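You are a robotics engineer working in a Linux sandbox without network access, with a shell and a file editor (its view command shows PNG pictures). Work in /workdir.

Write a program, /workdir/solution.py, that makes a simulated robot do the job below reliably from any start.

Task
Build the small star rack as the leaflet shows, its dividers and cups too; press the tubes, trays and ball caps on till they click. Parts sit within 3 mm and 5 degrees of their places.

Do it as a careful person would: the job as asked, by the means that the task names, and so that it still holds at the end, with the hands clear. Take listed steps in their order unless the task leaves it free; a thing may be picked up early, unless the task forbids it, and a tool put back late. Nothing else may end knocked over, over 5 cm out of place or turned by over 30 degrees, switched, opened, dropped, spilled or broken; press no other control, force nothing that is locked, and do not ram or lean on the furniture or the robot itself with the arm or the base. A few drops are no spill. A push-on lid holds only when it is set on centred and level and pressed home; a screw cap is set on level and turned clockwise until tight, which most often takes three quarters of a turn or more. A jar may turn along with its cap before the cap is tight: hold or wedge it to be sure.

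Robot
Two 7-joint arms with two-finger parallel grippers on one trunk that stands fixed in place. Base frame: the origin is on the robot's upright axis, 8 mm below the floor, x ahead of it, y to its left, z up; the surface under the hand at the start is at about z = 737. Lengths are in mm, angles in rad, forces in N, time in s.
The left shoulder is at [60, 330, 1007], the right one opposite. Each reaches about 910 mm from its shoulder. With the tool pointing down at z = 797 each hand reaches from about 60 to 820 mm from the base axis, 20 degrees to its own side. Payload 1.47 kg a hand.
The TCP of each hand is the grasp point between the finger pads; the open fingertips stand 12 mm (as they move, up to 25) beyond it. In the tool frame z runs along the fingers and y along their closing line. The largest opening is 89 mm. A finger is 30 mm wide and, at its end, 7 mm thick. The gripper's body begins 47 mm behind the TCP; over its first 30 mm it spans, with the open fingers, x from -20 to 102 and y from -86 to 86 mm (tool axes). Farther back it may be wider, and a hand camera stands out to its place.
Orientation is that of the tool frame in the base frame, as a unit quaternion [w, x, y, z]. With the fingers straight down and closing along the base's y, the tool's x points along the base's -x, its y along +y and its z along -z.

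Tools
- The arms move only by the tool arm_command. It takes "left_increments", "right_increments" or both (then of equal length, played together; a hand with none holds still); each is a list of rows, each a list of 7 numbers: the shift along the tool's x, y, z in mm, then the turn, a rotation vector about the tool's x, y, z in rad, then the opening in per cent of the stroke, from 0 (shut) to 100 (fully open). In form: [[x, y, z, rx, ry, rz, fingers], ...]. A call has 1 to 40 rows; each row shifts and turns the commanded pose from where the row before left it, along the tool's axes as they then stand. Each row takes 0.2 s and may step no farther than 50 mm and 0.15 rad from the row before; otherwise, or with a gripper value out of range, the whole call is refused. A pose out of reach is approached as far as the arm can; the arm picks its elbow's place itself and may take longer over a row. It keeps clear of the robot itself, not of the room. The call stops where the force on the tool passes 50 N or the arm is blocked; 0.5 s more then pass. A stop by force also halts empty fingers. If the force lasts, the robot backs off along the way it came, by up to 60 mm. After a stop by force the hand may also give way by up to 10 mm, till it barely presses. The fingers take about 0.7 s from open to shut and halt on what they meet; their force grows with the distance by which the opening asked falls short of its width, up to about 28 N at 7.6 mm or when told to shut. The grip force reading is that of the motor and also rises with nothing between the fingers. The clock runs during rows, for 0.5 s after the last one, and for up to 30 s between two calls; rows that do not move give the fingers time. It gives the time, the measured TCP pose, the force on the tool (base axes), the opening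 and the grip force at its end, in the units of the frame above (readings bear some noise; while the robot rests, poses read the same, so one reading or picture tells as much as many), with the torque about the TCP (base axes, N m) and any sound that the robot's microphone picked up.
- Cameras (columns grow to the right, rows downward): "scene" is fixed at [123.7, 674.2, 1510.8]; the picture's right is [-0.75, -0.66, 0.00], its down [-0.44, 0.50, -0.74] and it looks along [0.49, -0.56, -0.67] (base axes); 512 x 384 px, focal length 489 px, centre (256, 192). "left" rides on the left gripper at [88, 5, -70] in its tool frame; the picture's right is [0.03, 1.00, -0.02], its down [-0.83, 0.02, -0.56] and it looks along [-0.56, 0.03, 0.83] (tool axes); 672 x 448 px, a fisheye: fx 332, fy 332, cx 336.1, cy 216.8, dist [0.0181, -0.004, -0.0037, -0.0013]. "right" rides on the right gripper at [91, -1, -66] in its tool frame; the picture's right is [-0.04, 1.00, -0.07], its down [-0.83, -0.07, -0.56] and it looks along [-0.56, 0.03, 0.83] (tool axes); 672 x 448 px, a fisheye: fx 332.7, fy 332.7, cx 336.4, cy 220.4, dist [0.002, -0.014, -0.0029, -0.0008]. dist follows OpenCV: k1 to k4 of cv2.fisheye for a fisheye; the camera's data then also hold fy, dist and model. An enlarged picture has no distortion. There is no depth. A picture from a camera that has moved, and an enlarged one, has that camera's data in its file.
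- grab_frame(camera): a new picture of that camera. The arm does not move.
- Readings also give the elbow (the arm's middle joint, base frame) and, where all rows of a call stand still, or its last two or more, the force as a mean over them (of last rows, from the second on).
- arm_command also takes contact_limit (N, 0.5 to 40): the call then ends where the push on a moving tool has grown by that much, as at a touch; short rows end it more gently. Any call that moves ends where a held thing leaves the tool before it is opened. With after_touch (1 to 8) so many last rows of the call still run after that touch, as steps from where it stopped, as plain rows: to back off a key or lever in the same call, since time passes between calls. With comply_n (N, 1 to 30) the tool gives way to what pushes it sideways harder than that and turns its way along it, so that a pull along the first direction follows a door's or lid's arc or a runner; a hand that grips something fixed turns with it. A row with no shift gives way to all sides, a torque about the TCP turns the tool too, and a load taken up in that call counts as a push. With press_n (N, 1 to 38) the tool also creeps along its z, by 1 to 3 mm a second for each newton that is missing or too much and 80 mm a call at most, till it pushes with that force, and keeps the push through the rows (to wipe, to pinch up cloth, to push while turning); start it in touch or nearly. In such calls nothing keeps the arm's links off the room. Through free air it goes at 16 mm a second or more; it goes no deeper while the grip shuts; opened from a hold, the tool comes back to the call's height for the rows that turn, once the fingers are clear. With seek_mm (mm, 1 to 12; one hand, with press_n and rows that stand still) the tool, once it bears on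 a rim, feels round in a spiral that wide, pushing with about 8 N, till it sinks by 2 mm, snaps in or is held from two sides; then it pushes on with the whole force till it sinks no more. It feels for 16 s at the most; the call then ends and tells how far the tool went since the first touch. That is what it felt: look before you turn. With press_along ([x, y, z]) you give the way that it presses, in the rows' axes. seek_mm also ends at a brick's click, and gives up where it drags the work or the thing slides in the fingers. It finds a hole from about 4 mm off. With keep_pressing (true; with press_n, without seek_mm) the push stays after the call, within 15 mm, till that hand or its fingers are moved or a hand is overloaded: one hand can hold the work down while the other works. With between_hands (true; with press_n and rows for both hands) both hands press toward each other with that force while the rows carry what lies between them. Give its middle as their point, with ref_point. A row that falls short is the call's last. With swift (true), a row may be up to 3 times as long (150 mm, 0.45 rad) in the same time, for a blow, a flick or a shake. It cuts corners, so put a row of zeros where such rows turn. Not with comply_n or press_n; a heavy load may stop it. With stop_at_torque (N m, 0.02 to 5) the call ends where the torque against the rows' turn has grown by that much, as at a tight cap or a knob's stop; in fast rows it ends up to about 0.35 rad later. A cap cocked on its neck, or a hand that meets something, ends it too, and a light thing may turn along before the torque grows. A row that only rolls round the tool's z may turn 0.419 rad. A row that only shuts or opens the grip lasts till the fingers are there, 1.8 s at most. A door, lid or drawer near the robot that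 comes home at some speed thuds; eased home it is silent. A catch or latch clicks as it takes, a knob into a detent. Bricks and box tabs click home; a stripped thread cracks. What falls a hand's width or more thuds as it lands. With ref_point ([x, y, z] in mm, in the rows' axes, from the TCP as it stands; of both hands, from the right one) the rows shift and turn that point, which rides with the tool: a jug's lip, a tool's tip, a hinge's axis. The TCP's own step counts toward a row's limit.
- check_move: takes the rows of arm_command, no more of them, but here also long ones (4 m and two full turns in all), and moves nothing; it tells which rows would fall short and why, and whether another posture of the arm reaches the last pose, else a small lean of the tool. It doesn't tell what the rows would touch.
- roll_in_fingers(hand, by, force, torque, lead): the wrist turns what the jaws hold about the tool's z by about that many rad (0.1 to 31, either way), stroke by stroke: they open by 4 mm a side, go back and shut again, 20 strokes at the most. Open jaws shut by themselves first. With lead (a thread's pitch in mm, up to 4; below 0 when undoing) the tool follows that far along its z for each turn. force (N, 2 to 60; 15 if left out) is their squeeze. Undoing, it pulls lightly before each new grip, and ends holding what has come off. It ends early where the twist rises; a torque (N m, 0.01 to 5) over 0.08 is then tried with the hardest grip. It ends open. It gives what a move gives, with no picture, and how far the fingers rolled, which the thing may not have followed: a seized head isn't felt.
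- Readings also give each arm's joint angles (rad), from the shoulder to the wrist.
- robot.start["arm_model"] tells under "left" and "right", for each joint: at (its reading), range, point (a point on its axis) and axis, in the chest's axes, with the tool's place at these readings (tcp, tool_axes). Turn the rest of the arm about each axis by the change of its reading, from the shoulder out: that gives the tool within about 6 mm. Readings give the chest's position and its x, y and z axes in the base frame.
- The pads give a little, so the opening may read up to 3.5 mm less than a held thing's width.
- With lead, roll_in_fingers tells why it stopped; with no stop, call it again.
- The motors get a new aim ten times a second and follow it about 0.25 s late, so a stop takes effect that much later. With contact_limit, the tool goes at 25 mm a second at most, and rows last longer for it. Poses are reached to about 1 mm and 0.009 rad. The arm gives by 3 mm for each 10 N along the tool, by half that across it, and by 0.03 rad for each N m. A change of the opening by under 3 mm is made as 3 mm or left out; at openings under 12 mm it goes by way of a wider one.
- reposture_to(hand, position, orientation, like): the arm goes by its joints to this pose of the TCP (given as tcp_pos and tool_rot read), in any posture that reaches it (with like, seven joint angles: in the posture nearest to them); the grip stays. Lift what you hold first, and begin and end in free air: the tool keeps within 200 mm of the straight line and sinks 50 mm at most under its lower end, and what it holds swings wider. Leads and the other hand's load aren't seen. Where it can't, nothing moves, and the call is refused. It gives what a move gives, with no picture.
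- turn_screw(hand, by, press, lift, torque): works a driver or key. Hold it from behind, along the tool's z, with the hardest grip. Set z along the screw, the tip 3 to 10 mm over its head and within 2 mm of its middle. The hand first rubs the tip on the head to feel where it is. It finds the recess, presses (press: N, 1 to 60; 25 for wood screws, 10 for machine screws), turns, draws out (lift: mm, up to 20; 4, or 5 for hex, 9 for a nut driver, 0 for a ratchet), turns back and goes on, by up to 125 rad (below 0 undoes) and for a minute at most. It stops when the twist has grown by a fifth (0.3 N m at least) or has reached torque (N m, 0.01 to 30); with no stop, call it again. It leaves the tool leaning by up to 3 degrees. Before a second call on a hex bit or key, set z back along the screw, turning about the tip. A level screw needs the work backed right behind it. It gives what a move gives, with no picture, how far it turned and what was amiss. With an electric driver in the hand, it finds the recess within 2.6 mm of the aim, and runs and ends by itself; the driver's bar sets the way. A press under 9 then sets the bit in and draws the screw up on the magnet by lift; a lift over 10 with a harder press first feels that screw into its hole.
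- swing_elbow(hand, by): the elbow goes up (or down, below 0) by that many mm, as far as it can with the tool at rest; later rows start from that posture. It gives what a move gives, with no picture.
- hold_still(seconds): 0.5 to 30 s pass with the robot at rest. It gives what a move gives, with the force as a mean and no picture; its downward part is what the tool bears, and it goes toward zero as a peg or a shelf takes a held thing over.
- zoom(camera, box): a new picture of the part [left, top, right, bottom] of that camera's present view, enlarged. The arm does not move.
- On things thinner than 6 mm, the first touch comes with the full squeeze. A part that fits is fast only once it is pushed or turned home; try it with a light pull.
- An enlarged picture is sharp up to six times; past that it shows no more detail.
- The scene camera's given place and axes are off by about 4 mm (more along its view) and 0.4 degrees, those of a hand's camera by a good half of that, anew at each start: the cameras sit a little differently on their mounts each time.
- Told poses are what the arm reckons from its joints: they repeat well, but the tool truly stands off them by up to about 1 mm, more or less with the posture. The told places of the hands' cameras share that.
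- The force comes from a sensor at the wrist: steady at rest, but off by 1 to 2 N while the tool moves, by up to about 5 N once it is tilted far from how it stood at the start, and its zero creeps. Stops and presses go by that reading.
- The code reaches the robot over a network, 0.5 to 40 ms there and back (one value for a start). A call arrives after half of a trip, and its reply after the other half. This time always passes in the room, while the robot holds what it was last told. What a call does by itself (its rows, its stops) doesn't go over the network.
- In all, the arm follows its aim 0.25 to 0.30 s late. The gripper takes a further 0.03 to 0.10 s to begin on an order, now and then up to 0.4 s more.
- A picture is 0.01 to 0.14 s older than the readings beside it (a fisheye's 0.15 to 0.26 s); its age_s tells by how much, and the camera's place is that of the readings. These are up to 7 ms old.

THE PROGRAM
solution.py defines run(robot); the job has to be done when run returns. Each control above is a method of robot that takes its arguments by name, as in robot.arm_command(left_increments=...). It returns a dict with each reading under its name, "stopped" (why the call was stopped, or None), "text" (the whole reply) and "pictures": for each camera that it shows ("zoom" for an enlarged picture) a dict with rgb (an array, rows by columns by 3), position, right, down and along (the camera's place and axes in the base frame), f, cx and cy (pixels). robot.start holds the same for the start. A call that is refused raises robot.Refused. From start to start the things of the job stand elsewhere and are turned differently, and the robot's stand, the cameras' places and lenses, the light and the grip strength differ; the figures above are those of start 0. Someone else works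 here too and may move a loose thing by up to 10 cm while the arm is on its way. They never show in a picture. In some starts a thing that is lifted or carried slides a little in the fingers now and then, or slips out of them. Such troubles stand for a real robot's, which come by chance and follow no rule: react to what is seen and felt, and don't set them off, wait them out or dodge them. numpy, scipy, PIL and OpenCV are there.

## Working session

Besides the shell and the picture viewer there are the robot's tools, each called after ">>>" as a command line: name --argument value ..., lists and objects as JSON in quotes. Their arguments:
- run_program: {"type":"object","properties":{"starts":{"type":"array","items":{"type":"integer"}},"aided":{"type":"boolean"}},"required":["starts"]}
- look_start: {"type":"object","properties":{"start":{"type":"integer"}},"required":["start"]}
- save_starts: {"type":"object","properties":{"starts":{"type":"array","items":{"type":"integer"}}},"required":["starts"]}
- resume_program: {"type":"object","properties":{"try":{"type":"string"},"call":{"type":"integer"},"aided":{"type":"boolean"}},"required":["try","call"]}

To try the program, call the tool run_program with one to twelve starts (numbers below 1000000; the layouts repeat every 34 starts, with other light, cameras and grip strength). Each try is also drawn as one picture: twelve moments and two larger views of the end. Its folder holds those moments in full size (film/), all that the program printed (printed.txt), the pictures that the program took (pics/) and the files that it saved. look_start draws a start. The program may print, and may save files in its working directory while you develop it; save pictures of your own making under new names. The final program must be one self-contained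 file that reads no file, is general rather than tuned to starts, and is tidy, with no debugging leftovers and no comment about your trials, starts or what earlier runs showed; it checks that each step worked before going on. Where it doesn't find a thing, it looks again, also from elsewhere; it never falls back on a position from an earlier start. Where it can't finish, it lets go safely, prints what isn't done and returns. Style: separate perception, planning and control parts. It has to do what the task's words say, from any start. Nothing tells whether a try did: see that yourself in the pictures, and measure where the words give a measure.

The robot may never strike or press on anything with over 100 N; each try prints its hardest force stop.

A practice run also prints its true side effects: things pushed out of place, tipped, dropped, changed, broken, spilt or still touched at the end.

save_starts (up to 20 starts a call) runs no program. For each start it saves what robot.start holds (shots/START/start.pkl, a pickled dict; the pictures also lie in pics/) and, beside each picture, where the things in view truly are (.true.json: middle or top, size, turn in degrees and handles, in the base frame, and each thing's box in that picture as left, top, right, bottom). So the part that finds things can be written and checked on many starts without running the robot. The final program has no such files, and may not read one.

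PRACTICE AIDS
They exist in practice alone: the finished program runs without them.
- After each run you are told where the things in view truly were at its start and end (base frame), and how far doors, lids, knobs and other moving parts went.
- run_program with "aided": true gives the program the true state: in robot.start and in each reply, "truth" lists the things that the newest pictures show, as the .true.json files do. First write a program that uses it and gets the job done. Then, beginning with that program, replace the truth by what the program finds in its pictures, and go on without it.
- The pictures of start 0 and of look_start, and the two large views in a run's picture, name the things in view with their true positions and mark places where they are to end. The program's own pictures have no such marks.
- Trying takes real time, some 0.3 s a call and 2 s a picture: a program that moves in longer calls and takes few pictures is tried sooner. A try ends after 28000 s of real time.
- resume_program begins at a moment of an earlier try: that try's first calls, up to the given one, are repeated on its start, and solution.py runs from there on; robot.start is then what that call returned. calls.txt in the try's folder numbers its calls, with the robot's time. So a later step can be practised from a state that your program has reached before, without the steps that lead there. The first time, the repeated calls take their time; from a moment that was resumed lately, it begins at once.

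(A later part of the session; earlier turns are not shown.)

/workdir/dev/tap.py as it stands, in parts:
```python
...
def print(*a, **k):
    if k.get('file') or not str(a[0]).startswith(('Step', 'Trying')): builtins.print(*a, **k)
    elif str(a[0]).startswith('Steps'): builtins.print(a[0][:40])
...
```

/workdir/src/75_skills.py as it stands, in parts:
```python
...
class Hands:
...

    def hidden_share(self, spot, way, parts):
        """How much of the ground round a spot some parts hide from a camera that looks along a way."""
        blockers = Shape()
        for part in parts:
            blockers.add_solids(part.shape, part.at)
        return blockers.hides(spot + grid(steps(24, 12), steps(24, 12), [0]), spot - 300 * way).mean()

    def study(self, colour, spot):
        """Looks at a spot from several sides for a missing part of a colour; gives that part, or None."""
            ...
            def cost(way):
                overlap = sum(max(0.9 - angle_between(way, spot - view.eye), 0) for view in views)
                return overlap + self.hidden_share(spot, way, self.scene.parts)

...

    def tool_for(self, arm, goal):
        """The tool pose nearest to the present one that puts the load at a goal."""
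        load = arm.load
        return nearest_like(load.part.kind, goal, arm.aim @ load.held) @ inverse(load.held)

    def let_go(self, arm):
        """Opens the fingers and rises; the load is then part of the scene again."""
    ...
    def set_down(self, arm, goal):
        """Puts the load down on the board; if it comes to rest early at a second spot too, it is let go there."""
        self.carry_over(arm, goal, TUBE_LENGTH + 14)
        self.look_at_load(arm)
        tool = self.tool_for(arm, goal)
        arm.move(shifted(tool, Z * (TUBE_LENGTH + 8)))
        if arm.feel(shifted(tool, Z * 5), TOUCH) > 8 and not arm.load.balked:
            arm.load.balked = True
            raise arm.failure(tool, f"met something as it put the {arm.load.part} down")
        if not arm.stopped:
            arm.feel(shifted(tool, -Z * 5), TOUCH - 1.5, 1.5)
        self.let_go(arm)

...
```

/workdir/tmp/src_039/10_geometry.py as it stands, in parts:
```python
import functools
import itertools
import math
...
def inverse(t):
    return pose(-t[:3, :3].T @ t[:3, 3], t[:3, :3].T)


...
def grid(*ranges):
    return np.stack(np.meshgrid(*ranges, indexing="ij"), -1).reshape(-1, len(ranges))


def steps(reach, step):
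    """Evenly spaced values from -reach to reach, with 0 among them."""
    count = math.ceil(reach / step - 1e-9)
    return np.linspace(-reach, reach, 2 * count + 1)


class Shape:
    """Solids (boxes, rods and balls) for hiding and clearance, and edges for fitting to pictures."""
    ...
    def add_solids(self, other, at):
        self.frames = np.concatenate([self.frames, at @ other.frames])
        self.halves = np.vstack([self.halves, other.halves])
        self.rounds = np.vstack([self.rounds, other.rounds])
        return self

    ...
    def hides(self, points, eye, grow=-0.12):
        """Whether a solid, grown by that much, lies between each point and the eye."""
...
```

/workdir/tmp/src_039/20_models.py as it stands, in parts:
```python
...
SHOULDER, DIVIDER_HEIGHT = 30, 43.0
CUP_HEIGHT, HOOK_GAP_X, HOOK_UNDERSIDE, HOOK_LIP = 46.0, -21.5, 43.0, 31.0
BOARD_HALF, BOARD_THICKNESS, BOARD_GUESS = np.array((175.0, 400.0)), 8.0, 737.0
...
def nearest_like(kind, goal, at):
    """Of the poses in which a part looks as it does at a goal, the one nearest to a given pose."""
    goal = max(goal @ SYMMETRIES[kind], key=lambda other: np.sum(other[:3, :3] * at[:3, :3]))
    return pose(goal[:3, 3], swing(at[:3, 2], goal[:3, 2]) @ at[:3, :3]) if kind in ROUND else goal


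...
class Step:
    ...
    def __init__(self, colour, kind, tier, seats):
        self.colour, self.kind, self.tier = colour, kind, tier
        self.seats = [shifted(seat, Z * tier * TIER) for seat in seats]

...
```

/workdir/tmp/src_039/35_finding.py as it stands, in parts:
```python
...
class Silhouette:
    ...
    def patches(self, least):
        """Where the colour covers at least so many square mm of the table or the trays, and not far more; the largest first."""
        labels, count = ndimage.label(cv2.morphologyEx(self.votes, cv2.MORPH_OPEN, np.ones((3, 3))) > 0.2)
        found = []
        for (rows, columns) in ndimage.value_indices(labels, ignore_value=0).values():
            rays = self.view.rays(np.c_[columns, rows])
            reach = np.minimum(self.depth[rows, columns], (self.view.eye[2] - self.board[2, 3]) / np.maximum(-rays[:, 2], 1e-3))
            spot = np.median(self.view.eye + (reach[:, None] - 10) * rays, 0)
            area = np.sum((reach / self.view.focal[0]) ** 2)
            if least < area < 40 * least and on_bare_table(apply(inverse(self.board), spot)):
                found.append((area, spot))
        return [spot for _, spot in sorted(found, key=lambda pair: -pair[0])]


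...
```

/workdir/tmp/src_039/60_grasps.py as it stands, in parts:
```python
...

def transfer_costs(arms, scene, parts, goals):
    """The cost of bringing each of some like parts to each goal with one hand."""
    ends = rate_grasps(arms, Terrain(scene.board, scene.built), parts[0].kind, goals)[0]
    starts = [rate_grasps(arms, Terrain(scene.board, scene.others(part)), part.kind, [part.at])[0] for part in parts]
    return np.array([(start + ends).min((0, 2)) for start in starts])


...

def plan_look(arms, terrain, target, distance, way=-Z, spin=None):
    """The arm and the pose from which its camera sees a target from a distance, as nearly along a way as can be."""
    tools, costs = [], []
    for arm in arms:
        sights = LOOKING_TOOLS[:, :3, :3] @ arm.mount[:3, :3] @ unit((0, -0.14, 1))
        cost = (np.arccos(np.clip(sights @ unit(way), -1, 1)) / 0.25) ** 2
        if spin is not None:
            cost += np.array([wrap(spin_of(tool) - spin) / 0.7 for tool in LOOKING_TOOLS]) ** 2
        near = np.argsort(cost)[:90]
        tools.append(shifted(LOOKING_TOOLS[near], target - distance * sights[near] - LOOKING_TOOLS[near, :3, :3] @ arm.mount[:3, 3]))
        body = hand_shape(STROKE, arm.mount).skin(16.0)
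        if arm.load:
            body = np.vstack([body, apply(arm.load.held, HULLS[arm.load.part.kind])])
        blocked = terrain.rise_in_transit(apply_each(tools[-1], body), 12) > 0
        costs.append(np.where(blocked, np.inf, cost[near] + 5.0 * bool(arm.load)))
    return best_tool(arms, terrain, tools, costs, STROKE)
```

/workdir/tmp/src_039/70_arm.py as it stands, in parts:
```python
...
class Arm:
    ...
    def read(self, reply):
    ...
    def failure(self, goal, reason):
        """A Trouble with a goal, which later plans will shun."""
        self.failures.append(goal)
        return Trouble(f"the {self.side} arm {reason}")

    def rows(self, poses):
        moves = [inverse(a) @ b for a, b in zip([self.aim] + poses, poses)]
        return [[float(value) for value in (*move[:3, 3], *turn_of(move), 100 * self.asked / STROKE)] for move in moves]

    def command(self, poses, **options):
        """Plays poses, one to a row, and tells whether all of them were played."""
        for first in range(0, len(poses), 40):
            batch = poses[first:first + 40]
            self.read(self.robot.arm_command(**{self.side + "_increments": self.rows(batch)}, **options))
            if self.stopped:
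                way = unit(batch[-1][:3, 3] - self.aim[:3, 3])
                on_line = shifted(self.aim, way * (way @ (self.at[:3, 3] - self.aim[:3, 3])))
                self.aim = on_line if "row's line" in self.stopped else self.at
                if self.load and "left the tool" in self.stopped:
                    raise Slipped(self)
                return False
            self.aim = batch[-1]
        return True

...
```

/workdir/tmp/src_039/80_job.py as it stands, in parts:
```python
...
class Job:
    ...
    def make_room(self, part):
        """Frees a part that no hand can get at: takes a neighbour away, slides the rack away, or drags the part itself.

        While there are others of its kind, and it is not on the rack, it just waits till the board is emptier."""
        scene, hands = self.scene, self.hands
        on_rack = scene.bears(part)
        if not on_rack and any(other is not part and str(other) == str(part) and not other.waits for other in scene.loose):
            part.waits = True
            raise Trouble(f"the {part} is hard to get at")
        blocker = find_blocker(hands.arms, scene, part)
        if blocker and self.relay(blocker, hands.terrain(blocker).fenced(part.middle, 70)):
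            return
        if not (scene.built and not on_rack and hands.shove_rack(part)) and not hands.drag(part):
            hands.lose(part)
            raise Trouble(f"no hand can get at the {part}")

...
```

```bash
cd /workdir && grep -n "elbow" dev/tap.py dev/mock.py src/*.py | cut -c1-140; grep -n "\.tier\|tool_for\|hidden_share" dev/tap.py dev/mock.py | cut -c1-140; cat src/50_kinematics.py src/55_terrain.py
```

```text
src/20_models.py:193:    elbow = np.array((44 + 0.42 * opening, -43 - 0.25 * opening))
src/20_models.py:196:        span = elbow - knuckle
src/20_models.py:197:        centre = (knuckle + elbow) / 2
src/50_kinematics.py:7:# The forearm bulges to its left, and the robot may let the wrist and the elbow sway outward by this much.
src/50_kinematics.py:27:    """An arm's joints. It is solved for many poses at once, always in the posture with the elbow on top."""
src/50_kinematics.py:89:        wrist, elbow, left = points[:, 4], points[:, 3], axes[:, 5]
src/50_kinematics.py:93:            links += [wrist + share * (elbow - wrist) + aside * left for aside in (min(sway, 0), max(sway, 0) + BULG
src/70_arm.py:35:        self.elbow = np.array(reply[self.side + "_elbow"])
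# ======================================================================================
# PLANNING: what an arm can reach
# ======================================================================================

DOWN = np.diag([-1.0, 1.0, -1.0])
JOINT_GIVE = np.array([0.6, 0.6, 1.15, 1.15, 1.15, 1.45, 1.45]) * 1e-6  # rad for each N mm
# The forearm bulges to its left, and the robot may let the wrist and the elbow sway outward by this much.
BULGE, SWAY = 35.0, (24.0, 110.0)


def tool_axes(way, spin):
    """Axes of a tool that points along a way; with the way straight down, spin 0 has its camera toward the robot."""
    return swing(-Z, unit(way)) @ turn(Z * spin) @ DOWN


def spin_of(tool):
    return yaw_of(swing(tool[:3, 2], -Z) @ tool[:3, :3] @ DOWN)


def many_turns(axis, angles):
    x, y, z = axis
    cross = np.array([(0, -z, y), (z, 0, -x), (-y, x, 0)])
    return np.eye(3) + np.sin(angles)[:, None, None] * cross + (1 - np.cos(angles))[:, None, None] * (cross @ cross)


class Chain:
    """An arm's joints. It is solved for many poses at once, always in the posture with the elbow on top."""

    def __init__(self, start, side):
        model = start["arm_model"][side]
        chest = pose(start["chest position"], np.transpose(start["chest axes"]))
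        self.points = apply(chest, model["point"])
        self.axes = unit(np.array(model["axis"]) @ chest[:3, :3].T)
        self.zero, self.limits = np.array(model["at"]), np.array(model["range"])
        self.tool = chest @ pose(model["tcp"], np.transpose(model["tool_axes"]))
        self.shoulder = self.points[0]
        self.span = length(self.points[3] - self.points[1]) + length(self.points[4] - self.points[3])
        self.handed = -np.sign(self.axes[0, 2])

    def forward(self, joints):
        """Tool poses, and a point on the axis and the axis of each joint."""
        motion = np.tile(np.eye(4), (len(joints), 1, 1))
        points, axes = np.empty((2, len(joints), 7, 3))
        for k, (point, axis) in enumerate(zip(self.points, self.axes)):
            points[:, k], axes[:, k] = motion[:, :3, :3] @ point + motion[:, :3, 3], motion[:, :3, :3] @ axis
            step = np.tile(np.eye(4), (len(joints), 1, 1))
            step[:, :3, :3] = many_turns(axis, joints[:, k] - self.zero[k])
            step[:, :3, 3] = point - step[:, :3, :3] @ point
            motion = motion @ step
        return motion @ self.tool, points, axes

    def bearing(self, tools):
        """Direction from the shoulder to the flange, seen from above."""
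        way = tools[..., :3, 3] - 150 * tools[..., :3, 2] - self.shoulder
        return np.arctan2(way[..., 1], way[..., 0])

    def solve(self, tools):
        """Joint angles for tool poses, and by how much (about in mm) they miss them."""
        joints = np.tile([0, 0.3, 0, 1.8, 0, 1.2, 0], (len(tools), 1))
        joints[:, 0] = -self.handed * self.bearing(tools)
        reached, _, axes = self.forward(joints)
        across, along = (np.sum(tools[:, :3, 0] * reached[:, :3, k], 1) for k in (1, 0))
        joints[:, 6] += np.arctan2(across, along) * np.sum(axes[:, 6] * reached[:, :3, 2], 1)
        misses, free = np.full(len(tools), np.inf), np.array([1, 1, 0, 1, 1, 1, 1])
        for _ in range(22):
            open_ = np.flatnonzero(misses > 0.1)
            if not len(open_):
                break
            reached, points, axes = self.forward(joints[open_])
            twist = Rotation.from_matrix(tools[open_, :3, :3] @ reached[:, :3, :3].transpose(0, 2, 1)).as_rotvec()
            miss = np.hstack([tools[open_, :3, 3] - reached[:, :3, 3], 250 * twist])
            slopes = np.concatenate([np.cross(axes, reached[:, None, :3, 3] - points), 250 * axes], 2) * free[:, None]
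            change = np.linalg.solve(slopes @ slopes.transpose(0, 2, 1) + 15.0 ** 2 * np.eye(7), slopes @ miss[..., None])[..., 0]
            joints[open_] += change / np.maximum(np.abs(change).max(1, keepdims=True) / 0.4, 1)
            joints[:, 3], misses[open_] = np.maximum(joints[:, 3], 0.5), length(miss)
        joints[:, 6] = wrap(joints[:, 6])
        return joints, misses

    def strain(self, tools, counted=7):
        """For each tool pose a cost that is infinite out of reach, points along the wrist and the forearm, and the joints."""
        joints, miss = self.solve(tools)
        _, points, axes = self.forward(joints)
        stretch = length(points[:, 4] - self.shoulder) / self.span
        room = np.minimum(joints - self.limits[:, 0], self.limits[:, 1] - joints)[:, :counted].min(1)
        cost = (np.maximum(stretch - 0.86, 0) / 0.08) ** 2 + (np.maximum(0.42 - stretch, 0) / 0.05) ** 2
        cost += (np.maximum(0.6 - room, 0) / 0.35) ** 2 + (joints[:, 4] / 1.2) ** 2 + (np.maximum(joints[:, 5] - 1.9, 0) / 0.4) ** 2
        cost += (np.maximum(0.55 - joints[:, 5], 0) / 0.25) ** 2
        cost[(miss > 1) | (stretch > 0.98) | (room < 0.12) | (joints[:, 5] < 0.15) | (np.abs(joints[:, 4]) > 2)] = np.inf
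        wrist, elbow, left = points[:, 4], points[:, 3], axes[:, 5]
        links = [tools[:, :3, 3] - 245 * tools[:, :3, 2]]
        for share in (0, 0.25, 0.5, 0.75):
            sway = np.sign(self.shoulder[1]) * np.interp(share, (0, 1), SWAY)
            links += [wrist + share * (elbow - wrist) + aside * left for aside in (min(sway, 0), max(sway, 0) + BULGE)]
        return cost, np.stack(links, 1), joints

    def give(self, joints, force):
        """The shift and the turn by which the tool gives way to a force on it."""
        tool, points, axes = (result[0] for result in self.forward(joints[None]))
        slopes = np.hstack([np.cross(axes, tool[:3, 3] - points), axes])
        along = tool[:3, 2] * (tool[:3, 2] @ force)
        return (JOINT_GIVE * (slopes[:, :3] @ force)) @ slopes + np.r_[0.15 * force + 0.2 * along, 0, 0, 0]

    def winding(self, tool, last_joint):
        """The tool's spin, counted so that it changes without a jump over the last joint's whole range."""
        guess = self.bearing(tool) + self.handed * last_joint + math.pi
        return guess + wrap(spin_of(tool) - guess)


# ======================================================================================
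# PLANNING: room for the hand, and routes through free air
# ======================================================================================

class Trouble(Exception):
    """A step did not go as planned."""


class RackMoved(Trouble):
    """The rack is not where it was last seen."""


class NoRoom(Trouble):
    """A load can't be put aside."""


MAP_CORNER, MAP_SIZE = np.array((60, -800)), np.array((960, 1600))


def stamp(heights, points):
    cells = np.clip(np.rint(points[:, :2] - MAP_CORNER).astype(int), 0, MAP_SIZE - 1)
    np.maximum.at(heights.ravel(), cells @ (MAP_SIZE[1], 1), points[:, 2].astype(np.float32))


@functools.lru_cache(maxsize=2)
def ground(x, y, top, yaw):
    """Heights of the table and the board, with the leaflet behind the board and the things beside it fenced off."""
    board = level_pose(x, y, top, yaw)
    cells = grid(*[np.arange(corner, corner + size) for corner, size in zip(MAP_CORNER, MAP_SIZE)]).reshape(*MAP_SIZE, 2)
    local = (cells - (x, y)) @ board[:2, :2]
    heights = np.where((np.abs(local) <= BOARD_HALF).all(-1), 0.0, -BOARD_THICKNESS)
    heights += np.clip(2 * (local[..., 0] - BOARD_HALF[0] - 30), 0, 280) * (local[..., 1] > 50)
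    heights = np.where(np.abs(local[..., 1]) > BOARD_HALF[1] + 160, np.maximum(heights, 140), heights)
    heights = (heights + top).astype(np.float32)
    stamp(heights, apply(board, STANDS.skin(1.0)))
    return heights


class Terrain:
    """The height of whatever stands on the table, as seen from above."""

    def __init__(self, board, parts):
        self.top, self.widened = board[2, 3], {}
        self.fine = ground(*board[:3, 3], yaw_of(board)).copy()
        for part in parts:
            stamp(self.fine, apply(part.at, SKINS[part.kind]))

    def fenced(self, spot, reach):
        """The terrain with the ground round a spot marked as taken."""
        stamp(self.fine, (spot[0], spot[1], self.top + 2) + grid(steps(reach, 5), steps(reach, 5), [0]))
        return self

    def heights(self, points, margin):
        """The greatest height within a margin (mm) to the side of each point."""
        cell = 1 if margin < 10 else 4
        if margin not in self.widened:
            pooled = cv2.dilate(self.fine, np.ones((cell, cell)), anchor=(0, 0))[::cell, ::cell]
            reach = steps(round(margin / cell), 1)
            self.widened[margin] = cv2.dilate(pooled, (np.hypot(reach[:, None], reach) <= reach[-1] + 0.3).astype(np.uint8))
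        rows, columns = (np.clip(points[..., k] - MAP_CORNER[k] + 0.5, 0, MAP_SIZE[k] - 1).astype(int) // cell for k in (0, 1))
        return self.widened[margin][rows, columns]

    def rise(self, points, margin):
        """By how much each set of points has to rise to be over everything within a margin to the side."""
        return (self.heights(points, margin) - points[..., 2]).max(-1)

    def rise_in_transit(self, points, margin):
        """The same with that margin below too, and high enough to pass over a tube that stands anywhere."""
        return np.maximum(self.rise(points, margin), self.top + TUBE_LENGTH - points[..., 2].min(-1)) + margin


@functools.lru_cache(maxsize=None)
def finger_points(opening):
    return finger_shape(opening).skin(5.5)


@functools.lru_cache(maxsize=None)
def hand_points(arm, opening):
    """Points on the fingers, and on the rest of the hand, in the tool frame."""
    body = hand_shape(opening, arm.mount).skin(13.0)
    return finger_points(opening), body[finger_shape(opening).distance(body) > 0.5]


ARM_RADIUS = 56
# How far the fingers, the wrist and the camera may go over to the other arm's side; near the trunk it is less.
FAR_SIDE, NEAR_TRUNK = np.array((330, 270, 330)), 470
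# Margins to the side (mm), each with the cost of having less.
FINGER_ROOM = ((2, np.inf), (4, 1.0), (8, 0.3))
BODY_ROOM = ((6, np.inf), (16, 0.7), (28, 0.2))
ARM_ROOM = ((ARM_RADIUS, np.inf), (ARM_RADIUS + 28, 0.7))


def open_batches(cost):
    """The indices of the finite costs, a few hundred at a time."""
    open_ = np.flatnonzero(np.isfinite(cost))
    return [open_[first:first + 400] for first in range(0, len(open_), 400)]


def rate(arm, terrain, tools, opening, lift=0.0):
    """A cost for going down to each tool pose from a little above: infinite where the arm can't or has no room."""
    slant = np.abs(tools[:, 2, 1])
    cost = np.minimum(22 * slant ** 2, 8 * slant)
    cost[(tools[:, 2, 2] > -0.45) | (slant > 0.75) | (length(tools[:, :3, 3] - arm.chain.shoulder) > 930)] = np.inf
    ahead, aside, _ = apply_each(tools, np.array([0 * Z, -250 * Z, arm.mount[:3, 3]])).T
    spare = (FAR_SIDE[:, None] - np.maximum(NEAR_TRUNK - ahead, 0) + np.sign(arm.chain.shoulder[1]) * aside).min(0)
    cost += np.where(spare < 0, np.inf, (np.maximum(110 - spare, 0) / 70) ** 2)
    for failed in arm.failures:
        cost += 4 * (length((tools - failed)[:, :2, 3]) < 40) * (np.sum(tools[:, :3, :3] * failed[:3, :3], (1, 2)) > 2.85)
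    for points, levels, below in zip(hand_points(arm, round(opening)), (FINGER_ROOM, BODY_ROOM), (0, 1)):
        for probes, tests in ((points[::23], levels[:1]), (points, levels)):
            for open_ in open_batches(cost):
                placed = apply_each(tools[open_], probes)
                for margin, penalty in tests:
                    cost[open_[terrain.rise(placed, margin) + max(below * margin, 0.7) > 0]] += penalty
    for open_ in open_batches(cost):
        strain, links, joints = arm.chain.strain(np.concatenate([tools[open_], shifted(tools[open_], Z * lift)]))
        cost[open_] += strain.reshape(2, -1).max(0) + 0.08 * np.abs(joints[:len(open_), 6] - arm.joints[6])
        for margin, penalty in ARM_ROOM:
            cost[open_[terrain.rise(links[:len(open_)], margin) + margin > 0]] += penalty
    return cost


def upper_hull(xs, ys):
    """The lowest concave curve that lies over the points, at their xs."""
    hull = []
    for x, y in zip(xs, ys):
        while len(hull) > 1 and (hull[-1][0] - hull[-2][0]) * (y - hull[-2][1]) >= (hull[-1][1] - hull[-2][1]) * (x - hull[-2][0]):
            hull.pop()
        hull.append((x, y))
    return np.interp(xs, *np.transpose(hull))


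def resample(poses, marks, count):
    """So many poses along a path, evenly spaced by the marks that its poses bear; the first pose is left out."""
    places = np.interp(np.linspace(0, marks[-1], count + 1)[1:], marks, np.arange(len(poses)))
    firsts = np.minimum(places.astype(int), len(poses) - 2)
    return [between(poses[first], poses[first + 1], place - first) for first, place in zip(firsts, places)]


def mileage(poses):
    """How far the hand's outer parts have gone at each pose of a path."""
    gaps = np.array([gap_between(a, b) for a, b in zip(poses, poses[1:])])
    return np.r_[0, np.cumsum(np.maximum(gaps[:, 0], 300 * gaps[:, 1]) + 1e-6)]


# Margins (mm) of a route, each with the longest row that keeps within it and with how far from the ends it holds.
PACES = ((6, 8.0, -1), (12, 20.0, 20), (24, 42.0, 55))


def arc_over(terrain, body, start, goal, spins, via, extra):
    """A path that turns the tool evenly, bends toward a via point, and arches over what is in its way."""
    corners = [start[:3, 3], (start[:3, 3] + goal[:3, 3]) / 2 + via, goal[:3, 3]]
    flat = length(np.diff(corners, axis=0)[:, :2]).sum()
    span = flat + 150 * (abs(spins[1] - spins[0]) + angle_between(start[:3, 2], goal[:3, 2]))
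    shares = np.linspace(0, 1, math.ceil(span / 8) + 2)
    tools = np.array([pose((1 - s) ** 2 * corners[0] + 2 * s * (1 - s) * corners[1] + s * s * corners[2],
                           tool_axes((1 - s) * start[:3, 2] + s * goal[:3, 2], (1 - s) * spins[0] + s * spins[1])) for s in shares])
    placed, from_ends = apply_each(tools, body), span * np.minimum(shares, 1 - shares)
    rise = np.max([terrain.rise_in_transit(placed, margin) * (from_ends > far) for margin, _, far in PACES], 0)
    rise = np.maximum(rise, 0) + extra * (from_ends > 0)
    tools[:, 2, 3] = upper_hull(shares, tools[:, 2, 3] + rise)
    path = [start, *tools, goal]
    marks = mileage(path)
    return np.array([start] + resample(path, marks, math.ceil(marks[-1] / 7)))


def plan_route(arm, terrain, goal, opening=None):
    """Poses, one to a row, that take the hand and its load to a goal; the rows are short where there is little room."""
    body = np.vstack([hand_shape(width, arm.mount).skin(16.0) for width in {arm.opening, arm.opening if opening is None else opening}]
                     + ([apply(arm.load.held, HULLS[arm.load.part.kind])] if arm.load else []))
    spins = arm.chain.winding(arm.aim, arm.joints[6]), arm.chain.winding(goal, arm.chain.solve(goal[None])[0][0, 6])
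    inward = unit((arm.chain.shoulder - (arm.aim[:3, 3] + goal[:3, 3]) / 2) * (1, 1, 0))
    vias = [(0 * X, 0), (160 * inward, 0), (-200 * X, 0), (360 * inward, 0), (-400 * X, 0), (0 * X, 70), (260 * inward, 70), (-160 * inward, 0)]
    best_cost, best = np.inf, None
    for via, extra in vias:
        path = arc_over(terrain, body, arm.aim, goal, spins, via, extra)
        strain, links, _ = arm.chain.strain(path[::3], 6)
        inner = slice(1, -1) if len(strain) > 2 else slice(None)
        tight = sum((terrain.rise(links[inner], radius) + radius > 0).any() for radius in (ARM_RADIUS, ARM_RADIUS - 16))
        cost = min(strain[inner].max(), 60) + 30 * tight + len(path) / 40
        if cost < best_cost:
            best_cost, best = cost, path
        if not tight and strain[inner].max() < max(strain[0], strain[-1]) + 1 and path[:, 2, 3].max() < path[[0, -1], 2, 3].max() + 120:
            break
    if best_cost >= 60:
        raise arm.failure(goal, "has no way to where it should go")
    placed, marks = apply_each(best, body), mileage(best)
    pace = np.max([np.where(terrain.rise_in_transit(placed, margin) < 2, row, PACES[0][1]) for margin, row, _ in PACES], 0)
    pace = np.minimum(ndimage.minimum_filter1d(pace, 7), 8 + 0.7 * np.minimum(marks + 10, marks[-1] - marks))
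    times = np.r_[0, np.cumsum(np.diff(marks) / np.minimum(pace[1:], pace[:-1]))]
    return resample(best, times, math.ceil(times[-1]))
```

```bash
cd /workdir && python - <<'E'
import sys,re; sys.path.insert(0,'dev'); from ed import *
sub(20,'CUP_HEIGHT, HOOK_GAP_X, HOOK_UNDERSIDE, HOOK_LIP = 46.0, -21.5, 43.0, 31.0','HOOK_GAP_X, HOOK_UNDERSIDE, HOOK_LIP = -21.5, 43.0, 31.0')
sub(20,'self.colour, self.kind, self.tier = colour, kind, tier','self.colour, self.kind = colour, kind')
sub(70,'''        self.elbow = np.array(reply[self.side + "_elbow"])\n''','')
sub(35,'labels, count = ndimage.label(cv2.morphologyEx(self.votes, cv2.MORPH_OPEN, np.ones((3, 3))) > 0.2)','labels = ndimage.label(cv2.morphologyEx(self.votes, cv2.MORPH_OPEN, np.ones((3, 3))) > 0.2)[0]')
sub(80,'str(other) == str(part)','other.sort == part.sort')
sub(75,'''    def hidden_share(self, spot, way, parts):
        """How much of the ground round a spot some parts hide from a camera that looks along a way."""
        blockers = Shape()
        for part in parts:
            blockers.add_solids(part.shape, part.at)
        return blockers.hides(spot + grid(steps(24, 12), steps(24, 12), [0]), spot - 300 * way).mean()

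''','')
sub(75,'''    def tool_for(self, arm, goal):
        """The tool pose nearest to the present one that puts the load at a goal."""
        load = arm.load
        return nearest_like(load.part.kind, goal, arm.aim @ load.held) @ inverse(load.held)

''','')
sub(60,'''def transfer_costs(''','''def tool_for(arm, goal):
    """The tool pose nearest to the present one that puts an arm's load at a goal."""
    load = arm.load
    return nearest_like(load.part.kind, goal, arm.aim @ load.held) @ inverse(load.held)


def transfer_costs(''')
sub(60,'''def plan_look(''','''def hidden_share(spot, way, parts):
    """How much of the ground round a spot some parts hide from a camera that looks along a way."""
    blockers = Shape()
    for part in parts:
        blockers.add_solids(part.shape, part.at)
    return blockers.hides(spot + grid(steps(24, 12), steps(24, 12), [0]), spot - 300 * way).mean()


def plan_look(''')
p='/workdir/src/75_skills.py'; s=open(p).read().replace('self.hidden_share','hidden_share').replace('self.tool_for','tool_for'); open(p,'w').write(s)
sub(70,'''            self.read(self.robot.arm_command(**{self.side + "_increments": self.rows(batch)}, **options))
''','''            try:
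                self.read(self.robot.arm_command(**{self.side + "_increments": self.rows(batch)}, **options))
            except self.robot.Refused as refusal:
                raise self.failure(poses[-1], "had a move refused") from refusal
''')
sub(10,'import functools\n','''"""Builds the small star rack with two arms, step by step as its leaflet shows.

GEOMETRY and MODELS   poses and shapes; the kit, the leaflet's steps and the hand
PERCEPTION            finds the board and the parts by their colours, and fits the models' edges to the hands' pictures
PLANNING              reach, room, routes, grasps and places; moves nothing
CONTROL               one arm's moves, and the skills made of them: look, take, seat, press till it clicks
THE JOB               takes the steps in their order, checks each, and recovers from what goes wrong
"""

import functools
''')
E
python dev/unused.py; grep -n "tool_for\|hidden_share" dev/*.py | cut -c1-100; ./mk && OMP_NUM_THREADS=1 python dev/mock.py -d 0.08 -s 3 31:15 16:1; awk 'length>138' src/*.py | cut -c1-160
```

```text
unused global run
unused local find_board score
unused local rule_out odds
unused local usual_grasps arms
unused local usual_grasps terrain
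no self grip
no self enter
longest 146 over 130: 38 over 120: 110
31:15 71s DROP[-167  -89    8] <blue tube is not in right hand.> DROP[-186  -25    8] <blue tube is not in left hand.> Rtub Rcap Rcap DROP[412  11   2] <white cap is not in right hand.> Rcap Rcap DROP[237   6  10] <white cap is not in right hand.> OK
16:1 63s Rcap DROP[213 -60   8] <white tube is not in right hand.> Rtub DROP[-372  -81   36] <yellow tray is not in left hand.> DROP[-40 263  28] DROP[350 -61   8] <blue tube is not in right hand.> DROP[-124  -35    8] <blue tube is not in left hand.> DROP[116  34   8] Rtub M V DROP[249 132  36] <orange tray is not in right hand.> Rcap DROP[-217 -104   10] <white cap is not in left hand.> Rcap OK
    "tray": np.vstack([grid([-88, 88], [-60, -30, 0, 30, 60], [42]), grid([-50, 0, 50], [-60, 60], [42]), grid([-60, 60], [-35, 35], [14])]),
        if fit.support > 0.38 and fit.count > 40 and all(other.colour != colour or length(other.middle - part.middle) > 25 for other in mirages):
    fits = [refine_pose(shape, at, views, Freedom(at @ pose(middle), (3, 3, 3), (8, 8, 8 * (kind not in ROUND))), None, (3, 2, 1.4, 0.9), 250)
    vias = [(0 * X, 0), (160 * inward, 0), (-200 * X, 0), (360 * inward, 0), (-400 * X, 0), (0 * X, 70), (260 * inward, 70), (-160 * inward, 0)]
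    near = [other for other in scene.loose if other is not part and other.kind in (*ROUND, "cup") and length(other.middle - part.middle) < 170]
        rests = [pose(spot + Z * lowest) @ spin @ pose(axes=DOWN) @ load.held for spot in free_spots(now, scene.board, kind) for spin in spins(6)]
    room = sum(terrain.heights(part.middle + moves, reach) < part.middle[2] + height for reach in range(20, 125, 8) for height in (22, 55))
        later = [part for part in self.scene.loose if not step.takes(part) and any(other.takes(part) for other in LEAFLET[len(steps_done):])]
```

```bash
cd /workdir && cat > dev/wrap.py <<'E'
import ast,glob,re
LIM=130
def split(line):
    stack,cands,q=[],[],None
    for i,c in enumerate(line):
        if q:
            if c==q: q=None
            continue
        if c in '"\'': q=c
        elif c in '([{': stack.append(i)
        elif c in ')]}':
            if stack: stack.pop()
        elif c==' ' and stack and i<=LIM:
            rest=line[i+1:]
            kind=0 if rest.startswith('for ') else 0.3 if rest.startswith('if ') else 0.8 if rest.startswith(('and ','or ')) else 0.6 if line[i-1]==',' else None
            if kind is not None and stack[-1]+1+len(rest)<=LIM: cands.append((len(stack)+kind+(i/2000 if kind<0.5 else abs(i-100)/200),i,stack[-1]+1))
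    if not cands: return None
    _,i,ind=min(cands)
    return line[:i]+'\n'+' '*ind+line[i+1:]
for f in sorted(glob.glob('/workdir/src/*.py')):
    s=open(f).read(); out=[]
    for l in s.split('\n'):
        if len(l)>LIM:
            n=split(l) if '"""' not in l else None
            if n is None: print('MANUAL',f[-14:],l)
            else: print(n)
            l=n or l
        out.append(l)
    t='\n'.join(out); assert ast.dump(ast.parse(t))==ast.dump(ast.parse(s)); open(f,'w').write(t)
E
python dev/wrap.py
```

```text
        shape.box((-14.5, 14.5), (face, inner), (tip - 39.3, tip - 4.3)).box((-11.6, 11.6), (face, inner),
                                                                             (tip - 42.2, tip - 1.4))
    "tray": np.vstack([grid([-88, 88], [-60, -30, 0, 30, 60], [42]), grid([-50, 0, 50], [-60, 60], [42]),
                       grid([-60, 60], [-35, 35], [14])]),
    "cap": np.vstack([Shape().ring(0, 0, BALL_HEIGHT, 7, 6).points, Shape().ring(0, 0, 3, 5.5, 4).points,
                      grid([0], [0], [10, 24])]),
            * np.clip((chroma - 0.12) / (0.4 if name in ("yellow", "orange") else 0.25), 0,
                      1) for name, (low, high) in HUES.items()}
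                seen = np.dstack([cv2.remap(np.ascontiguousarray(half), pixels, None, cv2.INTER_LINEAR)
                                  for half in np.dsplit(cues, 2)])
            peaks = (best == ndimage.maximum_filter(best,
                                                    2 * round(min(half.min(), 25) / CELL / 1.3) + 1)) & (best > 0.12) & where
        guess = search_pose(shape, guess, views, pose(middle), (reach, reach, 0), (0, 0, slack),
                            step * (1.6 if kind == "tray" else 1))
               and (other.shape.distance(apply(inverse(other.at) @ part.at,
                                               PROBES[part.kind])) < 0.5).mean() > 0.15 for other in others)
        if fit.support > 0.38 and fit.count > 40 and all(other.colour != colour or length(other.middle - part.middle) > 25
                                                         for other in mirages):
            merit = fit.support + 0.4 * score + 0.5 * clarity + 0.15 * usual - 0.2 * (len(near) < 2) - 0.2 * np.clip(outside / 60,
                                                                                                                     0, 1)
        moves[:, 6:, :3,
              :3] = Rotation.from_rotvec(random.normal(0, size / radius, (8 * len(poses), 3))).as_matrix().reshape(-1, 8, 3, 3)
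    fits = [refine_pose(shape, at, views, Freedom(at @ pose(middle), (3, 3, 3), (8, 8, 8 * (kind not in ROUND))),
                        None, (3, 2, 1.4, 0.9), 250)
        cost += (np.maximum(0.6 - room, 0) / 0.35) ** 2 + (joints[:, 4] / 1.2) ** 2 + (np.maximum(joints[:, 5] - 1.9,
                                                                                                  0) / 0.4) ** 2
MANUAL /55_terrain.py         while len(hull) > 1 and (hull[-1][0] - hull[-2][0]) * (y - hull[-2][1]) >= (hull[-1][1] - hull[-2][1]) * (x - hull[-2][0]):
                           tool_axes((1 - s) * start[:3, 2] + s * goal[:3, 2],
                                     (1 - s) * spins[0] + s * spins[1])) for s in shares])
    body = np.vstack([hand_shape(width, arm.mount).skin(16.0)
                      for width in {arm.opening, arm.opening if opening is None else opening}]
    vias = [(0 * X, 0), (160 * inward, 0), (-200 * X, 0), (360 * inward, 0), (-400 * X, 0), (0 * X, 70),
            (260 * inward, 70), (-160 * inward, 0)]
        if not tight and strain[inner].max() < max(strain[0], strain[-1]) + 1 and path[:, 2,
                                                                                       3].max() < path[[0, -1], 2, 3].max() + 120:
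    "tray": [pinch((88, 0, RIM - 12), 3, yaw, tilt, (0, 12), lean_cost(tilt))
             for yaw in (90, -90) for tilt in range(-30, 31, 10)],
            if shape.distance(apply(tool, fingers)).min() > 0 and all(shape.distance(apply(tool, face)).min() < 0.7
                                                                      for face in pads):
        costs[k][:, openings == opening] = rate(arm, terrain, chosen.reshape(-1, 4, 4), opening,
                                                APPROACH).reshape(chosen.shape[:3])
MANUAL c/60_grasps.py     """Ways to take a part from a hand that has it in a given grasp: the grasp, its pose seen from that hand, and the room left."""
    near = [other for other in scene.loose
            if other is not part and other.kind in (*ROUND, "cup") and length(other.middle - part.middle) < 170]
    hemmed = (terrain.rise(apply_each(tools, body),
                           24) > -24) | (np.abs(apply(inverse(board), tools[:, :3, 3])[:, 1]) > BOARD_HALF[1])
    crowding = sum(terrain.heights(spots, radius + margin) > terrain.top + height
                   for margin, height in ((32, 1), (56, 20), (96, 100)))
    rest = plan_stopover(arms, now, now, scene.board, load.part, first_leg, goal,
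                         [load.origin] * bool(tilt_of(load.origin) < 0.1))
        rests = [pose(spot + Z * lowest) @ spin @ pose(axes=DOWN) @ load.held
                 for spot in free_spots(now, scene.board, kind) for spin in spins(6)]
    cost = rate_sites(arms, board, sites) + 1.5 * sites[:, 0,
                                                        0] ** 2 + (sites[:, 1, 3] / 80) ** 2 + 1.5 * (np.arange(len(sites)) > 0)
    totals = np.array([costs[k] + rate(arm, terrain, tools[k], opening, lift) + 0.4 * (not arm.busy)
                       for k, arm in enumerate(arms)])
    room = sum(terrain.heights(part.middle + moves, reach) < part.middle[2] + height
               for reach in range(20, 125, 8) for height in (22, 55))
        totals = [costs + np.max([rate(arm, terrain, shifted(tools, share * move), 0, 20) for share in (0, 0.5, 1)], 0)
                  for arm in arms]
            gain = (room - room[0]) / 10 - 0.3 * np.maximum.accumulate(np.r_[0, 0, 0,
                                                                             cost[3:]]) - length(moves) / 100 - abs(skew) / 10
        tools.append(shifted(LOOKING_TOOLS[near],
                             target - distance * sights[near] - LOOKING_TOOLS[near, :3, :3] @ arm.mount[:3, 3]))
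        self.command([self.aim] * 3 + self.line_to(shifted(self.aim, move), 4), press_n=force,
                     press_along=(-self.aim[2, :3]).tolist())
                picture = self.listen(self.robot.zoom(camera=self.side,
                                                      box=[int(value) for value in box.ravel()]))["pictures"]["zoom"]
        if not scene.is_seated(part,
                               [view for way in ways for view in self.lined_up(self.view_of(part.middle, 220, way).look())]):
        later = [part for part in self.scene.loose
                 if not step.takes(part) and any(other.takes(part) for other in LEAFLET[len(steps_done):])]
            hands.seat(holder,
                       min(self.open_seats(step), key=lambda seat: plan_put(holder, hands.terrain(), scene.rack @ seat) is None))
```

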